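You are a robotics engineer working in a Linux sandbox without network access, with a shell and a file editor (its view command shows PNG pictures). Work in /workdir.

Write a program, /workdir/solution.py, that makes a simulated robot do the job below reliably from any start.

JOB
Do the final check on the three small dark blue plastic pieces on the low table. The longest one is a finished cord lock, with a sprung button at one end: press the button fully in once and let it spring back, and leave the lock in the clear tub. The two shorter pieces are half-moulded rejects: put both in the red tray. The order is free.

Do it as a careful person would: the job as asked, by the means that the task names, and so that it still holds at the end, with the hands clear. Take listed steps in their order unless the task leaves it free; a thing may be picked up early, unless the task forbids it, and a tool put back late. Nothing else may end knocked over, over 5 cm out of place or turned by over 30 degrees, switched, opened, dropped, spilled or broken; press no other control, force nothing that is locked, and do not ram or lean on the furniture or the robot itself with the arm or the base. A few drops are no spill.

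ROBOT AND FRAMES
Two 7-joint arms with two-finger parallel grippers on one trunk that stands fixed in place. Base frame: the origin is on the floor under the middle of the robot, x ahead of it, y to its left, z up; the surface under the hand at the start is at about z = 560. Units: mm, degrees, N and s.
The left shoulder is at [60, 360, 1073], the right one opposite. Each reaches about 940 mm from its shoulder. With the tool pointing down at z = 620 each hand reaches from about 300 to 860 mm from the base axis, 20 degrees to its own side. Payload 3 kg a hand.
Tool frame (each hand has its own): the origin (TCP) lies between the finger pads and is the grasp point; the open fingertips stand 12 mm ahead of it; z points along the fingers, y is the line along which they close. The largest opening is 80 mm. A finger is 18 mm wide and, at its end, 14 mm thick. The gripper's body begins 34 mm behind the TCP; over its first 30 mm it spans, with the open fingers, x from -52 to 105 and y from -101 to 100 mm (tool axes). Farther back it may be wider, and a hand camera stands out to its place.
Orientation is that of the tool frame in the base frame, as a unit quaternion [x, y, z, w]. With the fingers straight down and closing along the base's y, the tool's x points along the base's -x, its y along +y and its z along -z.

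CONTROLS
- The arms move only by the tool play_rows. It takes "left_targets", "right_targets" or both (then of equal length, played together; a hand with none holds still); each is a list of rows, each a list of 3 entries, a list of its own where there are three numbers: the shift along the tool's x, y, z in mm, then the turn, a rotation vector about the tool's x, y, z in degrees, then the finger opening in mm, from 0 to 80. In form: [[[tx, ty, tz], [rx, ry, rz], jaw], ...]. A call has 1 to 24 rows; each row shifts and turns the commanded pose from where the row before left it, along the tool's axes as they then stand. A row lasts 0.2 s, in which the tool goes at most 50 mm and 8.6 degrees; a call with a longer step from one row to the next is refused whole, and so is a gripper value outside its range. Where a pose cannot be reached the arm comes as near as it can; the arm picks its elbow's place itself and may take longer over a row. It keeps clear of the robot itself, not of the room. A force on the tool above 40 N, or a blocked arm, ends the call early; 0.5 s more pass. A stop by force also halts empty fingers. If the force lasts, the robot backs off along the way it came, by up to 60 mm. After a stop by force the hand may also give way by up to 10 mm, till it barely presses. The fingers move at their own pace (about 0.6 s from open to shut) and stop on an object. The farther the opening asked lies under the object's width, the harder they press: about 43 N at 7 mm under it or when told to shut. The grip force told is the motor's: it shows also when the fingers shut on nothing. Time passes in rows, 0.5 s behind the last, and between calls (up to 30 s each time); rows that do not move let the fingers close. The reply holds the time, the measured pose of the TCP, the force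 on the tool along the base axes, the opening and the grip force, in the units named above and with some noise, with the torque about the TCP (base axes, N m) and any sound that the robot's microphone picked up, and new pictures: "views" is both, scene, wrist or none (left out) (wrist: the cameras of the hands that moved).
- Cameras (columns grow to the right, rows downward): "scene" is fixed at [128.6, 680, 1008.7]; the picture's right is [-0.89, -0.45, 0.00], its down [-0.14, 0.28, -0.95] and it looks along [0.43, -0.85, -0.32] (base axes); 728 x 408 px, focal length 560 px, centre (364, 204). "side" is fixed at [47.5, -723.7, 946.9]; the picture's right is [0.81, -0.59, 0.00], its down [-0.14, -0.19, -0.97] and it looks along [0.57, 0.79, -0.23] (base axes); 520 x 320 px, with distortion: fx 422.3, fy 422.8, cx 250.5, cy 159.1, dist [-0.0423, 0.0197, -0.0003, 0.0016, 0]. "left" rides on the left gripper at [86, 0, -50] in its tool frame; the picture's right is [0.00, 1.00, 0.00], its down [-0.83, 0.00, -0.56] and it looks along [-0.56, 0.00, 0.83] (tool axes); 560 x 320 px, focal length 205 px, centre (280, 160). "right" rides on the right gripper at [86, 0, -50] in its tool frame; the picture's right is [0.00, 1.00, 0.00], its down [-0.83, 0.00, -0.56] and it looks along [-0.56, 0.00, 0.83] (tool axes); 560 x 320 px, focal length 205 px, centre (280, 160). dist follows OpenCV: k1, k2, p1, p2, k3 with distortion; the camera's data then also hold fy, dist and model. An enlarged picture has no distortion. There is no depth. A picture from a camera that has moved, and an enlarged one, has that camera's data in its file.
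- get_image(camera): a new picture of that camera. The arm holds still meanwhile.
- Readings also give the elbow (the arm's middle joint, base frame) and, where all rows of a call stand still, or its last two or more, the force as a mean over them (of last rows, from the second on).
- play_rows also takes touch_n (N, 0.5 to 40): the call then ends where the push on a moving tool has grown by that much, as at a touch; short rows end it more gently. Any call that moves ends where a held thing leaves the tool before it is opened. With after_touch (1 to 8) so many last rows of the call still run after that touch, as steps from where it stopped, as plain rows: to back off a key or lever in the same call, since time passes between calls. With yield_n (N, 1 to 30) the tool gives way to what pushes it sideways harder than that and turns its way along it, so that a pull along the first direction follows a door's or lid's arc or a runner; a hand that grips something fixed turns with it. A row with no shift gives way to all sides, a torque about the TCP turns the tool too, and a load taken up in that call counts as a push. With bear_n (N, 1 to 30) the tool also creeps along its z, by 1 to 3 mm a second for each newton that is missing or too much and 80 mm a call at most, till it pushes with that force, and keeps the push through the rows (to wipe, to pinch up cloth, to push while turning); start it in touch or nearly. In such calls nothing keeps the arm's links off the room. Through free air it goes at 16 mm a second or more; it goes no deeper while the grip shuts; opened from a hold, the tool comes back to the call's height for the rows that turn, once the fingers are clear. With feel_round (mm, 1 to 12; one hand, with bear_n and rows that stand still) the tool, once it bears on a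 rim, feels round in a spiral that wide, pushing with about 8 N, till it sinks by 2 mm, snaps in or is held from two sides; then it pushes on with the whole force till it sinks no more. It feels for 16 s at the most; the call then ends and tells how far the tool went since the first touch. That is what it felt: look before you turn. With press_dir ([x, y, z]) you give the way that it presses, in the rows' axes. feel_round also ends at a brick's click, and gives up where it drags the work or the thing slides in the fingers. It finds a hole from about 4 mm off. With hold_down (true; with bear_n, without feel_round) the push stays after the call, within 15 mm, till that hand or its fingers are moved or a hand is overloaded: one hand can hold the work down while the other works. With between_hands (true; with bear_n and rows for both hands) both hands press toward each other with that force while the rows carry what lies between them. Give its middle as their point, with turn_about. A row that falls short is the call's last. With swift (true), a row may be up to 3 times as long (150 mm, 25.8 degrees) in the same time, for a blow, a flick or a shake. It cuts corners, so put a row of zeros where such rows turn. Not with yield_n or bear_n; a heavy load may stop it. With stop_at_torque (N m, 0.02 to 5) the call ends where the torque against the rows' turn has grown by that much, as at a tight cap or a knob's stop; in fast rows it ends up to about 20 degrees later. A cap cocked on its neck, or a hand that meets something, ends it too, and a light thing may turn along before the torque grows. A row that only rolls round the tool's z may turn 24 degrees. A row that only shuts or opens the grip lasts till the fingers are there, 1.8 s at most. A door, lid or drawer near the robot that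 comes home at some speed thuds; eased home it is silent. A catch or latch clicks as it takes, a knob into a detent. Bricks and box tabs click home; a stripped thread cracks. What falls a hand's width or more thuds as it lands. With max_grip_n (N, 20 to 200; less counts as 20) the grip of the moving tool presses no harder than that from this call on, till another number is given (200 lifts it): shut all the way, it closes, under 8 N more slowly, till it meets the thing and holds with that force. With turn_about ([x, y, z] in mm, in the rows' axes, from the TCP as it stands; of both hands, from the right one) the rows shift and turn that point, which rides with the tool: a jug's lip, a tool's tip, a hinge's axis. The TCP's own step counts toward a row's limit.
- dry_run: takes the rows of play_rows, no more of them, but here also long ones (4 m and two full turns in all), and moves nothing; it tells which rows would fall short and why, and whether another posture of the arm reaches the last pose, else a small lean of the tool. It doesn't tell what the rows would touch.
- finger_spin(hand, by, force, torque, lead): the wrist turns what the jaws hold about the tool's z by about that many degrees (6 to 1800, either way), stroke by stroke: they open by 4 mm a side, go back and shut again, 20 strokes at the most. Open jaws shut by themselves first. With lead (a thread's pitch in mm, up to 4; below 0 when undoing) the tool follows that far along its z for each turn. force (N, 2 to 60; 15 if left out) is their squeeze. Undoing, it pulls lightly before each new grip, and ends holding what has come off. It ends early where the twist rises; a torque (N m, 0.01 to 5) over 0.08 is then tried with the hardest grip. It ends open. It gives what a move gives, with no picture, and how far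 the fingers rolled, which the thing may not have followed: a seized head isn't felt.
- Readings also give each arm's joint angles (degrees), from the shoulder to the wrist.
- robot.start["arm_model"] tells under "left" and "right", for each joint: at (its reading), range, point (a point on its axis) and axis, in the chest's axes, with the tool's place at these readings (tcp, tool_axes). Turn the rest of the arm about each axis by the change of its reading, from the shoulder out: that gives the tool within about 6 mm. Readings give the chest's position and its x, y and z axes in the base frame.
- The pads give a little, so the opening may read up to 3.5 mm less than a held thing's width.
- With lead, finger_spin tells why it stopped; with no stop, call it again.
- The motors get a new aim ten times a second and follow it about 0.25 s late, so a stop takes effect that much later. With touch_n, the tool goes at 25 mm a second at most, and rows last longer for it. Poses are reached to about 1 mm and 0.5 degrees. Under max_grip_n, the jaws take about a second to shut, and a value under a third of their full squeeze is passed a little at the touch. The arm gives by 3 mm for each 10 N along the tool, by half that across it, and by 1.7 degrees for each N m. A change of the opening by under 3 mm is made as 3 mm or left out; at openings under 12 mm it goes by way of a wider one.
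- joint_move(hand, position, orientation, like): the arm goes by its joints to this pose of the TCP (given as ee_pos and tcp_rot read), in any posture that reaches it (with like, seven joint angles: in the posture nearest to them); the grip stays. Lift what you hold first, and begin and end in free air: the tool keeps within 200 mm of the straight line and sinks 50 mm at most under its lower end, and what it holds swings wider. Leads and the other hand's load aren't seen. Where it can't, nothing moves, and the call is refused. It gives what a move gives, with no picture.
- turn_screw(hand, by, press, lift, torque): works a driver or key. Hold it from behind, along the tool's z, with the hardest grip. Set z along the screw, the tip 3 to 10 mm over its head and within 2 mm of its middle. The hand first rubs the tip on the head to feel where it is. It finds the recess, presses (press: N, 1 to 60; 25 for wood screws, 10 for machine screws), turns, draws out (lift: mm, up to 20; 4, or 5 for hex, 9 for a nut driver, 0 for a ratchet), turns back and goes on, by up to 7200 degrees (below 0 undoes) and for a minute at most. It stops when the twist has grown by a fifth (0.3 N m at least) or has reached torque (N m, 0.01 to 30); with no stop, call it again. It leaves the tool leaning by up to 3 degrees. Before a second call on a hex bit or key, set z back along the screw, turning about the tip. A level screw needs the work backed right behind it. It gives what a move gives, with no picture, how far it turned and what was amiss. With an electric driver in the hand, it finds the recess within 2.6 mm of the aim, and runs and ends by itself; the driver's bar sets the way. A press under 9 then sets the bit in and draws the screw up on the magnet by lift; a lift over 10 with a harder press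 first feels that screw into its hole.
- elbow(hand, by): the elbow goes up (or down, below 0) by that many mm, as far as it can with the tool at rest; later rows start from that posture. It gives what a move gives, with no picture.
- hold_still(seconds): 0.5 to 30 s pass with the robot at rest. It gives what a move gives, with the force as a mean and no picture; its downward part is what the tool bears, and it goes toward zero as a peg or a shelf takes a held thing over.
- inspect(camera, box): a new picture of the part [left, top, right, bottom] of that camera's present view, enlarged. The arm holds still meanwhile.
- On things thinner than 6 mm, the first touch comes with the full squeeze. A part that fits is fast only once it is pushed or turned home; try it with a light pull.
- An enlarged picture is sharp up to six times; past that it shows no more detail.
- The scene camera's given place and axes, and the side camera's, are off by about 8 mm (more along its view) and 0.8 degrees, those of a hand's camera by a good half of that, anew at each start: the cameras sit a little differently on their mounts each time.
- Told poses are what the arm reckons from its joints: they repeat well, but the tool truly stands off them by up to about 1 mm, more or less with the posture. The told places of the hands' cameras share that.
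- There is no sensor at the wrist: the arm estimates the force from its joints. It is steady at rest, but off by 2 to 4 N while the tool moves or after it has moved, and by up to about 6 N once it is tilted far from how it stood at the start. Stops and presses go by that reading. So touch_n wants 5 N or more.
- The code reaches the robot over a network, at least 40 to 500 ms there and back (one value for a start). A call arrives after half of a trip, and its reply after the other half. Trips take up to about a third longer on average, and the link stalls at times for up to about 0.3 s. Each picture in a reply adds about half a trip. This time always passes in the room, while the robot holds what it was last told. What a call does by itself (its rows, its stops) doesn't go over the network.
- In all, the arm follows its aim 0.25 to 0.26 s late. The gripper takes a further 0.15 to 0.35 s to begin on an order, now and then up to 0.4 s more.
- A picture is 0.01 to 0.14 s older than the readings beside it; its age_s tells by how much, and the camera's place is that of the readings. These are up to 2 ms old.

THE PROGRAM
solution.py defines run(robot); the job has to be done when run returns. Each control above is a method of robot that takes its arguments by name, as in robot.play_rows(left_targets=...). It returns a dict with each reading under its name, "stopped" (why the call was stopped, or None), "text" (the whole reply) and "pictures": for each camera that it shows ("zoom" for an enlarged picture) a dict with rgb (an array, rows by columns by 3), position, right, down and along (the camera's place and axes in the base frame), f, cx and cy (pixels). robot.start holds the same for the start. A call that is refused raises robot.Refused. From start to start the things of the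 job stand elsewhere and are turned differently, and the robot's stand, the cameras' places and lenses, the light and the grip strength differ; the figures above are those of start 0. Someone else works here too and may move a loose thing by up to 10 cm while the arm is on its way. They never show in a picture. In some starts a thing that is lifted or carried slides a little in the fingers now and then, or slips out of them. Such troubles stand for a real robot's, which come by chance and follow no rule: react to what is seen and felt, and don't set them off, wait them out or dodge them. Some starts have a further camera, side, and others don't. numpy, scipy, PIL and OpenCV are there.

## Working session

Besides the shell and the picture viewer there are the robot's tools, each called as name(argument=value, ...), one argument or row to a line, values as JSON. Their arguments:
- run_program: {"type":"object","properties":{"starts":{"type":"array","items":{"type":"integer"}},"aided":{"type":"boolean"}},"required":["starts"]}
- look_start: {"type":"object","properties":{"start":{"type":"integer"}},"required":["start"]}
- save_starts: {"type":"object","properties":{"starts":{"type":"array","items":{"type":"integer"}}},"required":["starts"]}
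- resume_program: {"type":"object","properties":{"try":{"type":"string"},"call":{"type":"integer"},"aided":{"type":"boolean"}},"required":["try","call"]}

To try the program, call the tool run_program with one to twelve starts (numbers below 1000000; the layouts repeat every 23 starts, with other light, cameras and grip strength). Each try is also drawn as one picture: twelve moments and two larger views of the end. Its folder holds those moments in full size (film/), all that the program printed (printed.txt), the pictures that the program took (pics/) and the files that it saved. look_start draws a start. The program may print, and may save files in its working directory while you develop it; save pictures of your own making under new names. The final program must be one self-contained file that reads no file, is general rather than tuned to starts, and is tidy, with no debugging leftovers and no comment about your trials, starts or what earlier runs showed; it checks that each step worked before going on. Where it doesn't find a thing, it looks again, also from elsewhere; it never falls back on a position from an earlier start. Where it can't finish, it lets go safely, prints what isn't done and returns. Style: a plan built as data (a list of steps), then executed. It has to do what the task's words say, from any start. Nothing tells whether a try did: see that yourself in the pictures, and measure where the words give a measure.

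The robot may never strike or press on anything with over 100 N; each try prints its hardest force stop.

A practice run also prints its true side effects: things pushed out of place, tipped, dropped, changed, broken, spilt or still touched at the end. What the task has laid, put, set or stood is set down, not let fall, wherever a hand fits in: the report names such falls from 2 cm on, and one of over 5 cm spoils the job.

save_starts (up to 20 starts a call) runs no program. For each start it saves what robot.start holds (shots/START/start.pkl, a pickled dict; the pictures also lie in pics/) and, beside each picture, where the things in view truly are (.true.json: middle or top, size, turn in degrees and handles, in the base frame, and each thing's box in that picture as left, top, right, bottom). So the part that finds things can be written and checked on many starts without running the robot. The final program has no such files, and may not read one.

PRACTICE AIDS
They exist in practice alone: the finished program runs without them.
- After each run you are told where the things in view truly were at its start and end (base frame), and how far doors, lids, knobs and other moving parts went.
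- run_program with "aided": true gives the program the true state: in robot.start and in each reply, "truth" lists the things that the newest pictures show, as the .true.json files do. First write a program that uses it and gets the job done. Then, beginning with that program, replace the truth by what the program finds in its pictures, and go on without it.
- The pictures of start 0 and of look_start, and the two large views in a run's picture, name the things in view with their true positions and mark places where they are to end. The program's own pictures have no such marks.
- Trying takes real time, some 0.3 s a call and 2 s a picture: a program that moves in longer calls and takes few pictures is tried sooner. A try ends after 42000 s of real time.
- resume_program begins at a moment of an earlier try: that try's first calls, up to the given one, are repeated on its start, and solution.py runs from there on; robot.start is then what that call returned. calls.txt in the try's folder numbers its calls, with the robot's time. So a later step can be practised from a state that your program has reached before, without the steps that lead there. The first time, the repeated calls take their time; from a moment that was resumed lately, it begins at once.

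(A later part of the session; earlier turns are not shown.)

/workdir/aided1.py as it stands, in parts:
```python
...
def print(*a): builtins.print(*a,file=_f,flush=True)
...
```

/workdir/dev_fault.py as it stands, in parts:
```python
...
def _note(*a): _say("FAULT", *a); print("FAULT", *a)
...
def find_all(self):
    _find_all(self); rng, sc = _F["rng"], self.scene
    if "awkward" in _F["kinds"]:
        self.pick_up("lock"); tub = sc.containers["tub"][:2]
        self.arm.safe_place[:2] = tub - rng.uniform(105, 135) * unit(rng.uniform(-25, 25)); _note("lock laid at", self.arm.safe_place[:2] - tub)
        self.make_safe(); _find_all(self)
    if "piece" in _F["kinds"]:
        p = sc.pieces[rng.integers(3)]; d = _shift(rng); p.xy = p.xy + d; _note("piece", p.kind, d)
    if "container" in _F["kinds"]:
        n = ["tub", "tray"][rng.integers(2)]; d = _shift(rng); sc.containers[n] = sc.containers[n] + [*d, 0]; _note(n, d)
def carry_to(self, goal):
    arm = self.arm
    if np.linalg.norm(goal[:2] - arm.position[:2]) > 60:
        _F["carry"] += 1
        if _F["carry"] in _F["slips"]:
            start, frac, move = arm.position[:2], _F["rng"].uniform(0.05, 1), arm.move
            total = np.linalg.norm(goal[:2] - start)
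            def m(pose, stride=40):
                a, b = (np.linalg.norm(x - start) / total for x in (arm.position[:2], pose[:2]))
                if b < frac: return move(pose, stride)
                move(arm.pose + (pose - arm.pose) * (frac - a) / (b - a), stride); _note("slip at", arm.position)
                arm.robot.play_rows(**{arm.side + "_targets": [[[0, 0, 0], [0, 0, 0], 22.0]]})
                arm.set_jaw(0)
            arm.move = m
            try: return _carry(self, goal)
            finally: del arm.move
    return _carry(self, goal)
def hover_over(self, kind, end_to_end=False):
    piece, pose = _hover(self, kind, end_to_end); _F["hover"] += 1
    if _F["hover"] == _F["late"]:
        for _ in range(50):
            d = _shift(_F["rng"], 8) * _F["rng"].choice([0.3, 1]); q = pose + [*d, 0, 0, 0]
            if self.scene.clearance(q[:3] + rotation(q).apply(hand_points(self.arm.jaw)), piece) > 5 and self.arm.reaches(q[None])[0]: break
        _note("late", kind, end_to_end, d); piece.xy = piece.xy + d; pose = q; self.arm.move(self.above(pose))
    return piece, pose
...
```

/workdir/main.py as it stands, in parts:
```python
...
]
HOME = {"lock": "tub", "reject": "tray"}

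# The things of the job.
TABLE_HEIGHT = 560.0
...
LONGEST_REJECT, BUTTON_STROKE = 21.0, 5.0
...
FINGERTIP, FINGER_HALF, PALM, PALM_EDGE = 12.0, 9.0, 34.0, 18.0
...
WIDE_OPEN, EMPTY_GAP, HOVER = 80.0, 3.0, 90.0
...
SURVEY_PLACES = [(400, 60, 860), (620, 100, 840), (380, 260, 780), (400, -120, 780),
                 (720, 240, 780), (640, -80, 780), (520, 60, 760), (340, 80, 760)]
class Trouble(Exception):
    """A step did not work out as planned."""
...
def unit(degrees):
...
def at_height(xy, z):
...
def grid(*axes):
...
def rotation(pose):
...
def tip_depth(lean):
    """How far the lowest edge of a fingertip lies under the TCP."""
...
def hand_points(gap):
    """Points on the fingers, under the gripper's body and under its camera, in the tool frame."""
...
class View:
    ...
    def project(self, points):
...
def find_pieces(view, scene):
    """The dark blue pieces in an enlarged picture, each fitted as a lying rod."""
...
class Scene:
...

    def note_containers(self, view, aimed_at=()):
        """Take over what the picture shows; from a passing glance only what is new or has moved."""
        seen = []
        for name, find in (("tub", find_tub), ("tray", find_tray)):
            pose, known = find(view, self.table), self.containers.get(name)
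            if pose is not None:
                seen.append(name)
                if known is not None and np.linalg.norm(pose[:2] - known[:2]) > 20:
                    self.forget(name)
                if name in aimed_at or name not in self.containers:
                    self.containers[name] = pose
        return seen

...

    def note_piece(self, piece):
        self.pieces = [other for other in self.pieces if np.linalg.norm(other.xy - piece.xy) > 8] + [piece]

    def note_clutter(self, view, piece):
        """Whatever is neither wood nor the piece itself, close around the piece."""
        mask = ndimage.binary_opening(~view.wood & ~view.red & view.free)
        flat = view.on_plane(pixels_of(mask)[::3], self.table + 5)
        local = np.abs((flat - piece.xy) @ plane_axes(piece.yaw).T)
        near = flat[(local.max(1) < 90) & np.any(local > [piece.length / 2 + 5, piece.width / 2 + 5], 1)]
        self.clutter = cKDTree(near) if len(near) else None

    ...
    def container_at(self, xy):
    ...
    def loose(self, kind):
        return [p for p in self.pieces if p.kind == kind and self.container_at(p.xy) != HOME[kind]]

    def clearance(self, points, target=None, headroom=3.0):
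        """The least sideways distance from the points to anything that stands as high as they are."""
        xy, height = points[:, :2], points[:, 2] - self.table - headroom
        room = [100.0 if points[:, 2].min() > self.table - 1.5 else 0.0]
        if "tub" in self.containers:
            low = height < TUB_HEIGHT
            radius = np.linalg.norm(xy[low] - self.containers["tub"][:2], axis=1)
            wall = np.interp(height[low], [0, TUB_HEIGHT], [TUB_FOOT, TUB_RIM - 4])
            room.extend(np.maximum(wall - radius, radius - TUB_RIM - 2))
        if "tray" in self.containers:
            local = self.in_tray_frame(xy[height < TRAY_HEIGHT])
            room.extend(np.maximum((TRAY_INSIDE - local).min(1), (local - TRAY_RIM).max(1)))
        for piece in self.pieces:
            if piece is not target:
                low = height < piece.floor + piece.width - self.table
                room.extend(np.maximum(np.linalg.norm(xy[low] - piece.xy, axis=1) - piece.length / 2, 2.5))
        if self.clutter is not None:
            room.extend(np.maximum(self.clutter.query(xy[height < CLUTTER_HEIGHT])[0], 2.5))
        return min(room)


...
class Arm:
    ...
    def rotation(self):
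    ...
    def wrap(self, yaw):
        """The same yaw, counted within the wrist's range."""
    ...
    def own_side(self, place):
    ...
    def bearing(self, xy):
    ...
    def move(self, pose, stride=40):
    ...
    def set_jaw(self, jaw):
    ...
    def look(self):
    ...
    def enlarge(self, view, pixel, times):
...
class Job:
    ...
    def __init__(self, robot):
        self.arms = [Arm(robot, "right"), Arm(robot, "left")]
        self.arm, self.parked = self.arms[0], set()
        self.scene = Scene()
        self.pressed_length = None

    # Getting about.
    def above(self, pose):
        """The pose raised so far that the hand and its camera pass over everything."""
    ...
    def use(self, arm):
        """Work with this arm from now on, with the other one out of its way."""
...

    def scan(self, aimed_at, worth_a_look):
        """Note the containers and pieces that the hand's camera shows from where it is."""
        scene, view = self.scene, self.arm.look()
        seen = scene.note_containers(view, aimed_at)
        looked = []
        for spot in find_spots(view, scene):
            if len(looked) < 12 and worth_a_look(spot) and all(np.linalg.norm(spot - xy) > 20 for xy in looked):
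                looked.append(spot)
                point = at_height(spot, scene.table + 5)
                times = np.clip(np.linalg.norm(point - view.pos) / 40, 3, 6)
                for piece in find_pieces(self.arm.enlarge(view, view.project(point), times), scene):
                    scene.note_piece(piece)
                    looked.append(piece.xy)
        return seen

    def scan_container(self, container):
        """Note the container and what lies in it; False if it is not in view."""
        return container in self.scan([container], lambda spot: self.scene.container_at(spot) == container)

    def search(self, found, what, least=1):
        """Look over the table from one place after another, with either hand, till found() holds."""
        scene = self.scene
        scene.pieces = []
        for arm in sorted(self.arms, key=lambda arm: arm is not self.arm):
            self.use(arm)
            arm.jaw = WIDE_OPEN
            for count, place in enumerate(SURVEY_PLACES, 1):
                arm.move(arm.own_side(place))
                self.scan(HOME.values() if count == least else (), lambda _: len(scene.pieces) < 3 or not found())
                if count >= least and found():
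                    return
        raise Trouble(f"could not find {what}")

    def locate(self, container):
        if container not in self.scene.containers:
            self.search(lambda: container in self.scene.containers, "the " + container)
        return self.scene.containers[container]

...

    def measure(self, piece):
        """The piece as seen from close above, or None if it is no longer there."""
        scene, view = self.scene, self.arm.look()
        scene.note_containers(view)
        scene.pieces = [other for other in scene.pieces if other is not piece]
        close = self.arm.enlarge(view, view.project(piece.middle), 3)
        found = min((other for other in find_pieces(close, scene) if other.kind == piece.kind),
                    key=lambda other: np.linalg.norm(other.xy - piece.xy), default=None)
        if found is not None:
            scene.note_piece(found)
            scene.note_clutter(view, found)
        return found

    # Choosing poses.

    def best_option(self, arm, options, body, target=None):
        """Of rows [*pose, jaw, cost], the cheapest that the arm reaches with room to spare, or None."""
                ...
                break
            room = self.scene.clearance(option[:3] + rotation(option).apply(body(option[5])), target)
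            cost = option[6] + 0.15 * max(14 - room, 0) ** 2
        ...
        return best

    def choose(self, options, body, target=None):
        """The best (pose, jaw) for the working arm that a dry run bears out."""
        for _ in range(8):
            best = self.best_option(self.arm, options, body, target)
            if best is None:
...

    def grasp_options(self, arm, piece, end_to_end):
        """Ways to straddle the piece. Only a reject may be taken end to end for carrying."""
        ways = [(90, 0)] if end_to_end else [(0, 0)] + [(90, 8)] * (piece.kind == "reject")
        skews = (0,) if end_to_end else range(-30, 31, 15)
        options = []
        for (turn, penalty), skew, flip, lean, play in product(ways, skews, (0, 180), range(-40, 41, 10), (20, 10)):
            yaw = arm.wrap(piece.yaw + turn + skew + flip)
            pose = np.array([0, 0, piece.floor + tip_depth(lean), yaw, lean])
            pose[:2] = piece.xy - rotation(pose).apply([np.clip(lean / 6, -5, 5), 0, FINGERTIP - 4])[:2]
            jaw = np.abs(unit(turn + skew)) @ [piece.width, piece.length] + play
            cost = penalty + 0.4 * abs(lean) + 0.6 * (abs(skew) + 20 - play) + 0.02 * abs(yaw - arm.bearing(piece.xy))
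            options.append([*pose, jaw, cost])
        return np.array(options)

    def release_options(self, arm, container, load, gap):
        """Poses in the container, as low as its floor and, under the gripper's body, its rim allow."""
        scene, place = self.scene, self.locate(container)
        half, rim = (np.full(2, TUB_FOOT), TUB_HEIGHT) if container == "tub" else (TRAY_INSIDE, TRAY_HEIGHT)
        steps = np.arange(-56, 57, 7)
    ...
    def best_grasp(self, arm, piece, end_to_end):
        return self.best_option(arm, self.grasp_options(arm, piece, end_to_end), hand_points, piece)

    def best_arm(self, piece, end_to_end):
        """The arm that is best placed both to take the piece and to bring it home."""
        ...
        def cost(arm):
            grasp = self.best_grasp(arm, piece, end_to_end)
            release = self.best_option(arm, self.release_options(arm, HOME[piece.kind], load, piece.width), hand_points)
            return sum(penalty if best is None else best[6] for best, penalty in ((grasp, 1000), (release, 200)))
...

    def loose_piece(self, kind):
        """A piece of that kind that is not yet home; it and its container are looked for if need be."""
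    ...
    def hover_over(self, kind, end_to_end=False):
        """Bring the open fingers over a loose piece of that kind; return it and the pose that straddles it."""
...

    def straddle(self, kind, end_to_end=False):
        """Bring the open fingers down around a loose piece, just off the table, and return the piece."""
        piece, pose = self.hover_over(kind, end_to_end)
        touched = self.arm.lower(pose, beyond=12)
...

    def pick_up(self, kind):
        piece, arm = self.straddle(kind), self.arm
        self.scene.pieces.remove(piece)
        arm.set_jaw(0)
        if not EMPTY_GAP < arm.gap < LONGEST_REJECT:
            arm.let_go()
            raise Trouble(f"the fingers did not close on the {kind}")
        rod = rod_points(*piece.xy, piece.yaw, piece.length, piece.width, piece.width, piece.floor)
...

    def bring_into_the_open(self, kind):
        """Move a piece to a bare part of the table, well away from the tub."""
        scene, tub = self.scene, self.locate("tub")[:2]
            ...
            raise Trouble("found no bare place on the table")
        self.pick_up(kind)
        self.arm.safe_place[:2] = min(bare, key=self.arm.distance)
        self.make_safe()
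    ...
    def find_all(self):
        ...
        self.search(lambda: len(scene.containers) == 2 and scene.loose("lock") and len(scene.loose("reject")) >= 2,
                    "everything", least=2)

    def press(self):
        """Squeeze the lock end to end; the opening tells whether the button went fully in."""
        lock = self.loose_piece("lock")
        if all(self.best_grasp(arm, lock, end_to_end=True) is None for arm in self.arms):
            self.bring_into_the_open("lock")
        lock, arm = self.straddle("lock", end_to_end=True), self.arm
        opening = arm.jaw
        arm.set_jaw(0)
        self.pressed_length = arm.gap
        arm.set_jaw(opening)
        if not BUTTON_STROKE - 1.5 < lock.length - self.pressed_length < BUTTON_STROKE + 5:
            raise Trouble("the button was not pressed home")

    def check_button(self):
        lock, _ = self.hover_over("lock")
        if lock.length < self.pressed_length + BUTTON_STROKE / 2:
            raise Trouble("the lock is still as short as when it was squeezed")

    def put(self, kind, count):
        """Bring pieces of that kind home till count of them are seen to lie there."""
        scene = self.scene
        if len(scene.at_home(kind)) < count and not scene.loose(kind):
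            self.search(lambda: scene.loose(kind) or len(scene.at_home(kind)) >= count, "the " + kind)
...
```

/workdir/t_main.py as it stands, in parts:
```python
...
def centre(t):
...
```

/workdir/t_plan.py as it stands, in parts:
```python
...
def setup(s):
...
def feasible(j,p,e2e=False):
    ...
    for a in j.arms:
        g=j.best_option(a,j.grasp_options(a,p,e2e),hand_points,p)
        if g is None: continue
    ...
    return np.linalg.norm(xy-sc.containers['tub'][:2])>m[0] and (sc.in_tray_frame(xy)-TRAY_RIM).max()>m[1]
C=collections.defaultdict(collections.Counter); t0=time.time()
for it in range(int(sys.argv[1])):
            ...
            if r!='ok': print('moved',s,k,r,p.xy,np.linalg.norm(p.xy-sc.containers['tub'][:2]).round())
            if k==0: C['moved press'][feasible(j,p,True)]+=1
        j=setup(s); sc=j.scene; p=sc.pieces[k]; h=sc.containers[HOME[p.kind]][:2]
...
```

```bash
cd /workdir && cp main.py main_v3.py && python3 - <<'EOF'
s=open('main.py').read()
def rep(a,b):
    global s
    assert s.count(a)==1,(s.count(a),a)
    s=s.replace(a,b)
def between(a,b,new):
    global s
    i=s.index(a); j=s.index(b,i); s=s[:i]+new+s[j:]

rep("def note_containers(self, view, aimed_at=()):","def note_containers(self, view, aimed_at=None):")
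rep("if name in aimed_at or name not in","if name == aimed_at or name not in")
rep('''        return [p for p in self.pieces if p.kind == kind and self.container_at(p.xy) != HOME[kind]]
''','''        """The pieces still to be brought home; the tub is too deep for the fingers to take any out."""
        return [p for p in self.pieces if p.kind == kind and self.container_at(p.xy) not in (HOME[kind], "tub")]
''')
rep("def clearance(self, points, target=None, headroom=3.0):","def clearance(self, points, headroom=3.0):")
between("        for piece in self.pieces:\n            if piece is not target","        if self.clutter is not None:",'''        for piece in self.pieces:
            low = height < piece.floor + piece.width - self.table
            room.extend(np.maximum(np.linalg.norm(xy[low] - piece.xy, axis=1) - piece.length / 2, 2.5))
''')
rep('''        self.pressed_length = None
''','''        self.searches, self.pressed_length = 0, None
''')
rep("def scan(self, aimed_at, worth_a_look):","def scan(self, worth_a_look, aimed_at=None):")
rep("self.scan([container], lambda spot: self.scene.container_at(spot) == container)","self.scan(lambda spot: self.scene.container_at(spot) == container, container)")
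between("    def search(self","    def locate",'''    def search(self, found, what):
        """Look over the table with either hand till found() holds; each search begins at another place."""
        scene, places = self.scene, np.roll(SURVEY_PLACES, -self.searches, axis=0)
        scene.pieces = []
        self.searches += 1
        for arm in sorted(self.arms, key=lambda arm: arm is not self.arm):
            self.use(arm)
            arm.jaw = WIDE_OPEN
            for place in places:
                arm.move(arm.own_side(place))
                self.scan(lambda _: len(scene.pieces) < PIECES or not found())
                if found():
                    return
        raise Trouble(f"could not find {what}")

''')
rep('''HOME = {"lock": "tub", "reject": "tray"}
''','''HOME = {"lock": "tub", "reject": "tray"}
PIECES = 3
''')
between("    def measure(self","    # Choosing poses",'''    def next_piece(self, kind):
        """Take a loose piece off the scene's list, so that it is looked for anew if its handling fails."""
        scene = self.scene
        self.locate(HOME[kind])
        if not scene.loose(kind):
            self.search(lambda: scene.loose(kind), "a loose " + kind)
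        piece, scene.clutter = scene.loose(kind)[0], None
        scene.pieces.remove(piece)
        return piece

    def measure(self, piece):
        """The piece as seen from close above."""
        scene, view = self.scene, self.arm.look()
        scene.note_containers(view)
        close = self.arm.enlarge(view, view.project(piece.middle), 3)
        alike = [other for other in find_pieces(close, scene) if other.kind == piece.kind]
        if not alike:
            raise Trouble(f"the {piece.kind} is not where it was")
        found = min(alike, key=lambda other: np.linalg.norm(other.xy - piece.xy))
        scene.forget_piece(found)
        scene.note_clutter(view, found)
        return found

''')
between("    def note_piece(self","    def note_clutter",'''    def forget_piece(self, piece):
        self.pieces = [other for other in self.pieces if np.linalg.norm(other.xy - piece.xy) > 8]

    def note_piece(self, piece):
        self.forget_piece(piece)
        self.pieces.append(piece)

''')
rep("def best_option(self, arm, options, body, target=None):","def best_option(self, arm, options, body):")
rep("apply(body(option[5])), target)","apply(body(option[5])))")
rep("def choose(self, options, body, target=None):","def choose(self, options, body):")
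rep("self.best_option(self.arm, options, body, target)","self.best_option(self.arm, options, body)")
rep("end_to_end), hand_points, piece)\n\n    def best_arm","end_to_end), hand_points)\n\n    def best_arm")
between("    def grasp_options","    def release_options",'''    def grasp_options(self, arm, piece, end_to_end):
        """Ways to straddle the piece: square and centred if there is room, else askew, leaning or off centre."""
        if end_to_end:
            turns, offsets = [90], [0]
        else:
            turns, offsets = range(-30, 31, 15) if piece.kind == "lock" else range(-75, 91, 15), [0, -5, 5]
        turn, flip, lean, offset, play = grid(turns, [0, 180], range(-40, 41, 10), offsets, [20, 10]).T
        yaw = arm.wrap(piece.yaw + turn + flip)
        poses = np.column_stack([np.tile(piece.xy, (len(yaw), 1)), piece.floor + tip_depth(lean), yaw, lean])
        on_pad = np.clip(lean / 6 + offset, -6, 6)
        poses[:, :2] -= rotation(poses).apply(at_height(np.outer(on_pad, [1, 0]), FINGERTIP - 4))[:, :2]
        jaw = np.abs(unit(turn)) @ [piece.width, piece.length] + play
        skew = np.minimum(np.abs(turn), 105 - np.abs(turn))
        cost = (0.6 * (skew + 20 - play) + 0.4 * np.abs(lean) + 2 * np.abs(offset)
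                + 0.02 * np.abs(yaw - arm.bearing(piece.xy)))
        return np.column_stack([poses, jaw, cost])

''')
between("    def loose_piece","    def straddle",'''    def hover_over(self, piece, end_to_end=False):
        """Bring the open fingers over the piece; return it as it now lies and the pose that straddles it."""
        self.use(self.best_arm(piece, end_to_end))
        arm, moved = self.arm, np.inf
        for _ in range(5):
            pose, arm.jaw = self.choose(self.grasp_options(arm, piece, end_to_end), hand_points)
            arm.move(self.above(pose))
            if moved < 8:
                return piece, pose
            before, piece = piece, self.measure(piece)
            moved = np.linalg.norm(piece.xy - before.xy)
        raise Trouble(f"the {piece.kind} does not lie still")

''')
rep('''    def straddle(self, kind, end_to_end=False):
        """Bring the open fingers down around a loose piece, just off the table, and return the piece."""
        piece, pose = self.hover_over(kind, end_to_end)''','''    def straddle(self, piece, end_to_end=False):
        """Bring the open fingers down around the piece, just off the table; return it as it now lies."""
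        piece, pose = self.hover_over(piece, end_to_end)''')
rep('''    def pick_up(self, kind):
        piece, arm = self.straddle(kind), self.arm
        self.scene.pieces.remove(piece)
''','''    def pick_up(self, piece):
        piece, arm = self.straddle(piece), self.arm
''')
rep('did not close on the {kind}','did not close on the {piece.kind}')
rep('''def bring_into_the_open(self, kind):
        """Move a piece''','''def bring_into_the_open(self, piece):
        """Move the piece''')
rep('''        self.pick_up(kind)
        self.arm.safe_place''','''        self.pick_up(piece)
        self.arm.safe_place''')
rep('''                    "everything", least=2)''','''                    "everything")''')
between("    def press(self)","    def put(self",'''    def press(self):
        """Squeeze the lock end to end; the opening tells whether the button went fully in."""
        lock = self.next_piece("lock")
        if all(self.best_grasp(arm, lock, end_to_end=True) is None for arm in self.arms):
            self.bring_into_the_open(lock)
            lock = self.next_piece("lock")
        lock, arm = self.straddle(lock, end_to_end=True), self.arm
        opening = arm.jaw
        arm.set_jaw(0)
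        self.pressed_length = arm.gap
        arm.set_jaw(opening)
        if not BUTTON_STROKE - 1.5 < lock.length - self.pressed_length < BUTTON_STROKE + 5:
            raise Trouble("the button was not pressed home")
        self.scene.note_piece(lock)

    def check_button(self):
        lock, _ = self.hover_over(self.next_piece("lock"))
        if lock.length < self.pressed_length + BUTTON_STROKE / 2:
            raise Trouble("the lock is still as short as when it was squeezed")
        self.scene.note_piece(lock)

''')
rep("            self.pick_up(kind)\n","            self.pick_up(self.next_piece(kind))\n")
open('main.py','w').write(s)

s=open('t_plan.py').read()
s=s.replace("G=False\n","G=False; j.scene.pieces.remove(p)\n").replace("hand_points,p)","hand_points)")
s=s.replace("if k==0: C['moved press']","if k==0: sc.pieces.append(p); C['moved press']")
s=s.replace("C=collections","""j=setup(3); p=j.scene.pieces[2]; p.xy=np.array([727.,-58]); print('case',feasible(j,p))
C=collections""")
open('t_plan.py','w').write(s)
s=open('dev_fault.py').read()
s=s.replace('self.pick_up("lock")','self.pick_up(self.next_piece("lock"))').replace("hand_points(self.arm.jaw)), piece)","hand_points(self.arm.jaw)))").replace('_note("late", kind,','_note("late", piece.kind,')
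s=s.replace("_F[\"rng\"].uniform(0.05, 1)","_F[\"rng\"].uniform(SLIP_FROM, 1)")
open('dev_fault.py','w').write(s)
EOF
timeout 570 python3 t_plan.py 92
```

```text
case ok
moved 3 tray norelease [868.92 -17.58 -51.  ]
moved 6 tub norelease [893.69 -14.51   0.  ]
moved 9 tub nograsp [548.77 152.32   0.  ]
moved 3 tray norelease [ 889.73 -150.63  -51.  ]
moved 21 tray norelease [900.3  -86.89 -21.  ]
('moved', 0) {'ok': 91}
moved press {'ok': 88, 'nograsp': 3}
('slip', 0) {'ok': 53, 'home': 25, 'nograsp': 9}
('moved', 1) {'ok': 91}
('slip', 1) {'ok': 75, 'home': 14}
('moved', 2) {'ok': 91}
('slip', 2) {'ok': 60, 'home': 23, 'nograsp': 3}
('moved', 'tub') {'ok': 90, 'norelease': 1, 'nograsp': 1}
('moved', 'tray') {'ok': 89, 'norelease': 3}
70.52429509162903
```

```bash
cd /workdir && wc -l main.py && sed -n 1,330p main.py
```

```text
921 main.py
"""Final check of a cord lock and two half-moulded rejects.

The lock is squeezed end to end once, which presses its button home, and is then taken
by its barrel and left in the clear tub. The rejects go into the red tray. Everything
is found with the hand cameras, which are first calibrated on their own finger pads.

Units are mm and degrees. A pose is [x, y, z, yaw, lean]: at yaw 0 and lean 0 the fingers
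point down and close along the base's y; a positive lean tips them toward the yaw's heading.
"""
from dataclasses import dataclass
from itertools import product

import cv2
import numpy as np
from scipy import ndimage
from scipy.optimize import least_squares
from scipy.spatial import ConvexHull, cKDTree
from scipy.spatial.transform import Rotation


@dataclass(frozen=True)
class Step:
    title: str
    action: str
    args: tuple = ()
    needs: str = ""
    attempts: int = 6


PRESS = "press the cord lock's button fully in"
LOCK_IN_TUB = "leave the cord lock in the tub"
REJECTS_IN_TRAY = "put the second reject in the tray"
PLAN = [
    Step("find the pieces, the tub and the tray", "find_all", attempts=1),
    Step(PRESS, "press"),
    Step("see that the button has sprung back", "check_button", needs=PRESS, attempts=3),
    Step(LOCK_IN_TUB, "put", ("lock", 1), needs=PRESS),
    Step("put the first reject in the tray", "put", ("reject", 1)),
    Step(REJECTS_IN_TRAY, "put", ("reject", 2)),
    Step("see both rejects lie in the tray", "recheck", ("reject", 2), needs=REJECTS_IN_TRAY, attempts=3),
    Step("see the cord lock lie in the tub", "recheck", ("lock", 1), needs=LOCK_IN_TUB, attempts=3),
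    Step("take the hands away", "withdraw", attempts=2),
]
HOME = {"lock": "tub", "reject": "tray"}
PIECES = 3

# The things of the job.
TABLE_HEIGHT = 560.0
WORK_LOW, WORK_HIGH = np.array([230.0, -450.0]), np.array([960.0, 450.0])
TUB_RIM, TUB_FOOT, TUB_HEIGHT = 71.0, 50.0, 62.0
TRAY_RIM, TRAY_FOOT, TRAY_INSIDE = np.array([[77.0, 54.5], [66.0, 43.5], [68.0, 45.5]])
TRAY_HEIGHT, FLOOR_THICKNESS, CLUTTER_HEIGHT = 35.0, 4.0, 30.0
LONGEST_REJECT, BUTTON_STROKE = 21.0, 5.0

# The robot. Places are those of the left hand; the right hand's are mirrored.
FINGERTIP, FINGER_HALF, PALM, PALM_EDGE = 12.0, 9.0, 34.0, 18.0
WRIST_BACK, WRIST_SIDE, ARM_SPAN = 207.0, 88.0, 708.0
PAD_MARK, PAD_BULGE = np.array([2.9, 0.0, 14.7]), 1.6
WIDE_OPEN, EMPTY_GAP, HOVER = 80.0, 3.0, 90.0
PARKED = (400, 480, 900)
CALIBRATION_PLACES = [(620, 100, 840), (400, 60, 860), (430, 60, 680), (400, 0, 720), (480, 140, 700)]
SURVEY_PLACES = [(400, 60, 860), (620, 100, 840), (380, 260, 780), (400, -120, 780),
                 (720, 240, 780), (640, -80, 780), (520, 60, 760), (340, 80, 760)]


class Trouble(Exception):
    """A step did not work out as planned."""


# ---------------------------------------------------------------- geometry

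def unit(degrees):
    angle = np.radians(degrees)
    return np.stack([np.cos(angle), np.sin(angle)], -1)


def heading(vector):
    return np.degrees(np.arctan2(vector[..., 1], vector[..., 0]))


def plane_axes(yaw):
    return unit(np.array([yaw, yaw + 90.0]))


def at_height(xy, z):
    xy = np.asarray(xy, float)[..., :2]
    return np.concatenate([xy, np.full(xy.shape[:-1] + (1,), float(z))], -1)


def with_height(pose, z):
    return np.array([pose[0], pose[1], z, pose[3], pose[4]])


def grid(*axes):
    return np.stack(np.meshgrid(*axes, indexing="ij"), -1).reshape(-1, len(axes)).astype(float)


def rotation(pose):
    return Rotation.from_euler("ZY", np.stack([pose[..., 3], 180 - pose[..., 4]], -1), degrees=True)


def tip_depth(lean):
    """How far the lowest edge of a fingertip lies under the TCP."""
    return unit(np.abs(lean)) @ [FINGERTIP, FINGER_HALF]


def finger_boxes(gap):
    """Both fingers as (low corner, high corner) boxes in the tool frame."""
    sections = [(9.5, 16, -3, FINGERTIP), (10.5, 21, -20, -3), (11, 27, -PALM, -20)]
    return [((-half, side * gap / 2, back), (half, side * (gap / 2 + thick), front))
            for half, thick, back, front in sections for side in (-1, 1)]


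def hand_points(gap):
    """Points on the fingers, under the gripper's body and under its camera, in the tool frame."""
    parts = [grid(*np.linspace(low, high, 3).T) for low, high in finger_boxes(gap)]
    parts.append(grid(np.linspace(-PALM_EDGE, PALM_EDGE, 7), np.linspace(-101, 101, 31), [-PALM]))
    parts.append(grid([-28, 28], np.linspace(-101, 101, 31), [-PALM - 8]))
    parts.append(grid(np.linspace(-52, 60, 17), np.linspace(-20, 20, 5), [-PALM - 11]))
    parts.append(grid(np.linspace(66, 105, 7), np.linspace(-20, 20, 5), [-PALM + 2]))
    return np.vstack(parts)


SPOKES = unit(np.arange(0, 360, 7.5))


def rod_points(x, y, yaw, length, width, end_width, floor):
    """A lying round rod, bevelled and perhaps tapering."""
    along, across = at_height(plane_axes(yaw), 0)
    ring = SPOKES[::2] @ [across, [0, 0, 1]]
    parts = [ring * radius * scale + along * end * (length / 2 - radius * inset) + [0, 0, radius]
             for end, radius in ((-1, width / 2), (1, end_width / 2))
             for scale, inset in ((1, 0.24), (0.76, 0))]
    return np.vstack(parts) + [x, y, floor]


def tray_points(x, y, yaw, table):
    def loop(half, z, corner=12.0):
        local = np.sign(SPOKES + 1e-6) * (half - corner) + corner * SPOKES
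        return at_height(local @ plane_axes(yaw) + [x, y], table + z)
    return np.vstack([loop(TRAY_RIM, TRAY_HEIGHT), loop(TRAY_RIM, TRAY_HEIGHT - 5), loop(TRAY_FOOT, 0)])


def in_work_area(xy):
    return bool(np.all((xy > WORK_LOW) & (xy < WORK_HIGH)))


# ---------------------------------------------------------------- seeing

@dataclass(eq=False)
class Piece:
    xy: np.ndarray
    yaw: float
    length: float
    width: float
    floor: float

    @property
    def kind(self):
        return "lock" if self.length > LONGEST_REJECT else "reject"

    @property
    def middle(self):
        return at_height(self.xy, self.floor + self.width / 2)


class View:
    """A hand camera's picture with its geometry and colour maps."""

    def __init__(self, picture, arm):
        self.axes = np.array([picture[name] for name in ("right", "down", "along")], float)
        self.pos = np.array(picture["position"], float) + arm.camera_shift @ self.axes
        self.f = float(picture["f"])
        self.mid = np.array([picture["cx"], picture["cy"]], float) - 0.5
        r, g, b = cv2.GaussianBlur(np.asarray(picture["rgb"], np.float32), (0, 0), 0.6).transpose(2, 0, 1)
        self.light = np.ascontiguousarray(r)
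        self.blue = (b - r) / (b + r + 20)
        self.red = r - g > np.maximum(g - b, 0) + 0.07 * (r + g + 20)
        self.wood = ((g - b) / (g + b + 20) > 0.15) & ~self.red
        self.free = np.ones(r.shape, bool)
        for low, high in finger_boxes(arm.gap) + [((-25, -101, -40), (PALM_EDGE, 101, -PALM))]:
            corners = grid(*zip(np.minimum(low, high) - 2, np.maximum(low, high) + 2))
            self.free &= ~self.silhouette(arm.position + arm.rotation.apply(corners))

    def project(self, points):
        local = (np.asarray(points, float) - self.pos) @ self.axes.T
        return self.mid + self.f * local[..., :2] / np.maximum(local[..., 2:], 1.0)

    def on_plane(self, pixels, z):
        ray = (np.asarray(pixels, float) - self.mid) / self.f @ self.axes[:2] + self.axes[2]
        return (self.pos + ray * (z - self.pos[2]) / np.minimum(ray[..., 2:], -0.02))[..., :2]

    def extent(self, points):
        """How far the points' picture reaches along each spoke."""
        return (self.project(points) @ SPOKES.T).max(0)

    def silhouette(self, points):
        return self.hull(self.project(points))

    def hull(self, pixels):
        corners = cv2.convexHull(pixels.clip(-2e4, 2e4).round().astype(np.int32))
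        return cv2.fillConvexPoly(np.zeros(self.light.shape, np.uint8), corners, 1) > 0

    def sample(self, image, points):
        pixels = self.project(points).astype(np.float32)
        return cv2.remap(image.astype(np.float32), pixels[..., 0], pixels[..., 1], cv2.INTER_LINEAR)


def regions(mask, least):
    labels, _ = ndimage.label(mask)
    sizes = np.bincount(labels.ravel())
    return [ndimage.binary_fill_holes(labels == k) for k in np.nonzero(sizes >= least)[0] if k]


def pixels_of(mask):
    return np.argwhere(mask)[:, ::-1].astype(float)


def halo(mask, near, far):
    distance = cv2.distanceTransform((~mask).astype(np.uint8), cv2.DIST_L2, 3)
    return (distance > near) & (distance <= far)


def find_pad_marks(views):
    """Inner column and tip row of both black pads, from pictures whose backgrounds differ."""
    light = np.max([view.light for view in views], 0)
    skip, width = light.shape[0] // 6, light.shape[1]
    marks = []
    for half in (light[skip:, :width // 2], light[skip:, ::-1][:, :width // 2]):
        dark = half < (np.percentile(half, 2) + np.median(half)) / 2
        pad = max(regions(ndimage.binary_opening(dark, iterations=2), 1500), key=np.sum, default=None)
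        if pad is None:
            return None
        pad = ndimage.binary_dilation(pad, iterations=3) & dark
        inner_edge = (pad * np.arange(pad.shape[1])).max(1)
        tip = np.argmax(pad.any(1))
        inner = np.sort(inner_edge[tip:tip + 70])[-10:].mean()
        if inner < 50:
            return None
        tip_edge = pad[:, int(inner) - 45:int(inner) - 20].argmax(0)
        if np.ptp(tip_edge) > 4 or np.median(tip_edge) > tip + 5:
            return None
        marks.append([inner + 0.5, np.median(tip_edge) + skip - 0.5])
    marks[1][0] = width - 1 - marks[1][0]
    return np.array(marks) if abs(marks[0][1] - marks[1][1]) < 12 else None


def find_tub(view, table):
    """The tub's middle, from the pale ring that its rim draws on the plane at the rim's height."""
    step, pad = 1.5, 54
    xs, ys = (np.arange(low - pad * step, high + pad * step, step) for low, high in zip(WORK_LOW, WORK_HIGH))
    plane = at_height(grid(xs, ys).reshape(len(xs), len(ys), 2), table + TUB_HEIGHT - 1)
    tint, seen = view.sample(view.blue, plane), view.sample(view.free, plane) > 0.99

    def moved(image, offset):
        i, j = (offset / step).round().astype(int) + pad
        return image[i:i + len(xs) - 2 * pad, j:j + len(ys) - 2 * pad]

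    total, count = 0.0, 0.0
    for spoke in SPOKES:
        inner, rim, outer = (spoke * (TUB_RIM + offset) for offset in (-7, -0.5, 6))
        valid = moved(seen, inner) & moved(seen, outer)
        edge, ridge = moved(tint, rim) - moved(tint, outer), moved(tint, rim) - moved(tint, inner)
        total = total + valid * np.clip(np.minimum(edge / 0.2, 0.4 + ridge / 0.1), -0.5, 1)
        count = count + valid
    score = ndimage.gaussian_filter(total / np.maximum(count, 0.75 * len(SPOKES)), 0.7)
    i, j = np.unravel_index(score.argmax(), score.shape)
    return np.array([xs[i + pad], ys[j + pad], 0.0]) if score[i, j] > 0.3 else None


def find_tray(view, table):
    """The tray's [x, y, yaw], from fitting its shape to a red outline on the table."""
    unhidden = ndimage.binary_erosion(view.free, iterations=3)
    for red in regions(ndimage.binary_opening(view.red & view.free), 400):
        mask = view.hull(pixels_of(red)) & view.free
        middle = view.on_plane(pixels_of(mask).mean(0), table + TRAY_HEIGHT / 2)
        outline = pixels_of(mask & ~ndimage.binary_erosion(mask) & unhidden)[::2]
        if not in_work_area(middle) or len(outline) < 20 or view.wood[halo(mask, 2, 6) & view.free].mean() < 0.4:
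            continue
        mm_per_pixel = np.linalg.norm(view.pos - at_height(middle, table)) / view.f

        def drawn(pose):
            return view.project(tray_points(*pose, table))

        def misfit(pose):
            edges = ConvexHull(drawn(pose)).equations
            return (outline @ edges[:, :2].T + edges[:, 2]).max(1) * mm_per_pixel

        def overlap(pose):
            shape = view.hull(drawn(pose)) & view.free
            return (shape & mask).sum() / (shape | mask).sum()

        pose = max((least_squares(misfit, [*middle, yaw], loss="soft_l1", max_nfev=30).x
                    for yaw in range(0, 180, 30)), key=overlap)
        if overlap(pose) > 0.88 and red.sum() > 0.6 * ConvexHull(drawn(pose)).volume:
            return pose
    return None


def find_spots(view, scene):
    """Where small dark things lie on the table or in the containers, the likeliest pieces first."""
    shade = view.light / (cv2.morphologyEx(view.light, cv2.MORPH_CLOSE, np.ones((21, 21), np.uint8)) + 1)
    spots = []
    for mask in regions((shade < 0.6) & (view.blue > -0.3) & view.free, 3):
        flat = view.on_plane(pixels_of(mask), scene.table + 5)
        middle = flat.mean(0)
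        if in_work_area(middle) and np.ptp(flat, axis=0).max() < 60:
            ground = 1.0 if scene.container_at(middle) else view.wood[halo(mask, 2, 6)].mean()
            if ground > 0.3:
                spots.append((ground + view.blue[mask].max() - shade[mask].min(), middle))
    return [middle for _, middle in sorted(spots, key=lambda spot: -spot[0])]


def find_pieces(view, scene):
    """The dark blue pieces in an enlarged picture, each fitted as a lying rod."""
    dark = view.light < 0.5 * np.percentile(view.light, 70)
    unhidden = ndimage.binary_erosion(view.free, iterations=2)
    pieces = []
    for mask in regions(dark & (view.blue > -0.12), 25):
        if not unhidden[mask].all() or np.percentile(view.blue[mask], 75) < 0.12:
            continue
        pixels = pixels_of(mask)
        floor = scene.floor_at(view.on_plane(pixels.mean(0), scene.table + 7))
        flat = view.on_plane(pixels, floor + 5)
        spread, directions = np.linalg.eigh(np.cov(flat.T))
        length = np.sqrt(12 * spread[1])
        if not 7 < length < 50:
            continue
        seen = (pixels @ SPOKES.T).max(0) + 0.5
        mm_per_pixel = np.linalg.norm(view.pos - at_height(flat[0], floor)) / view.f
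```

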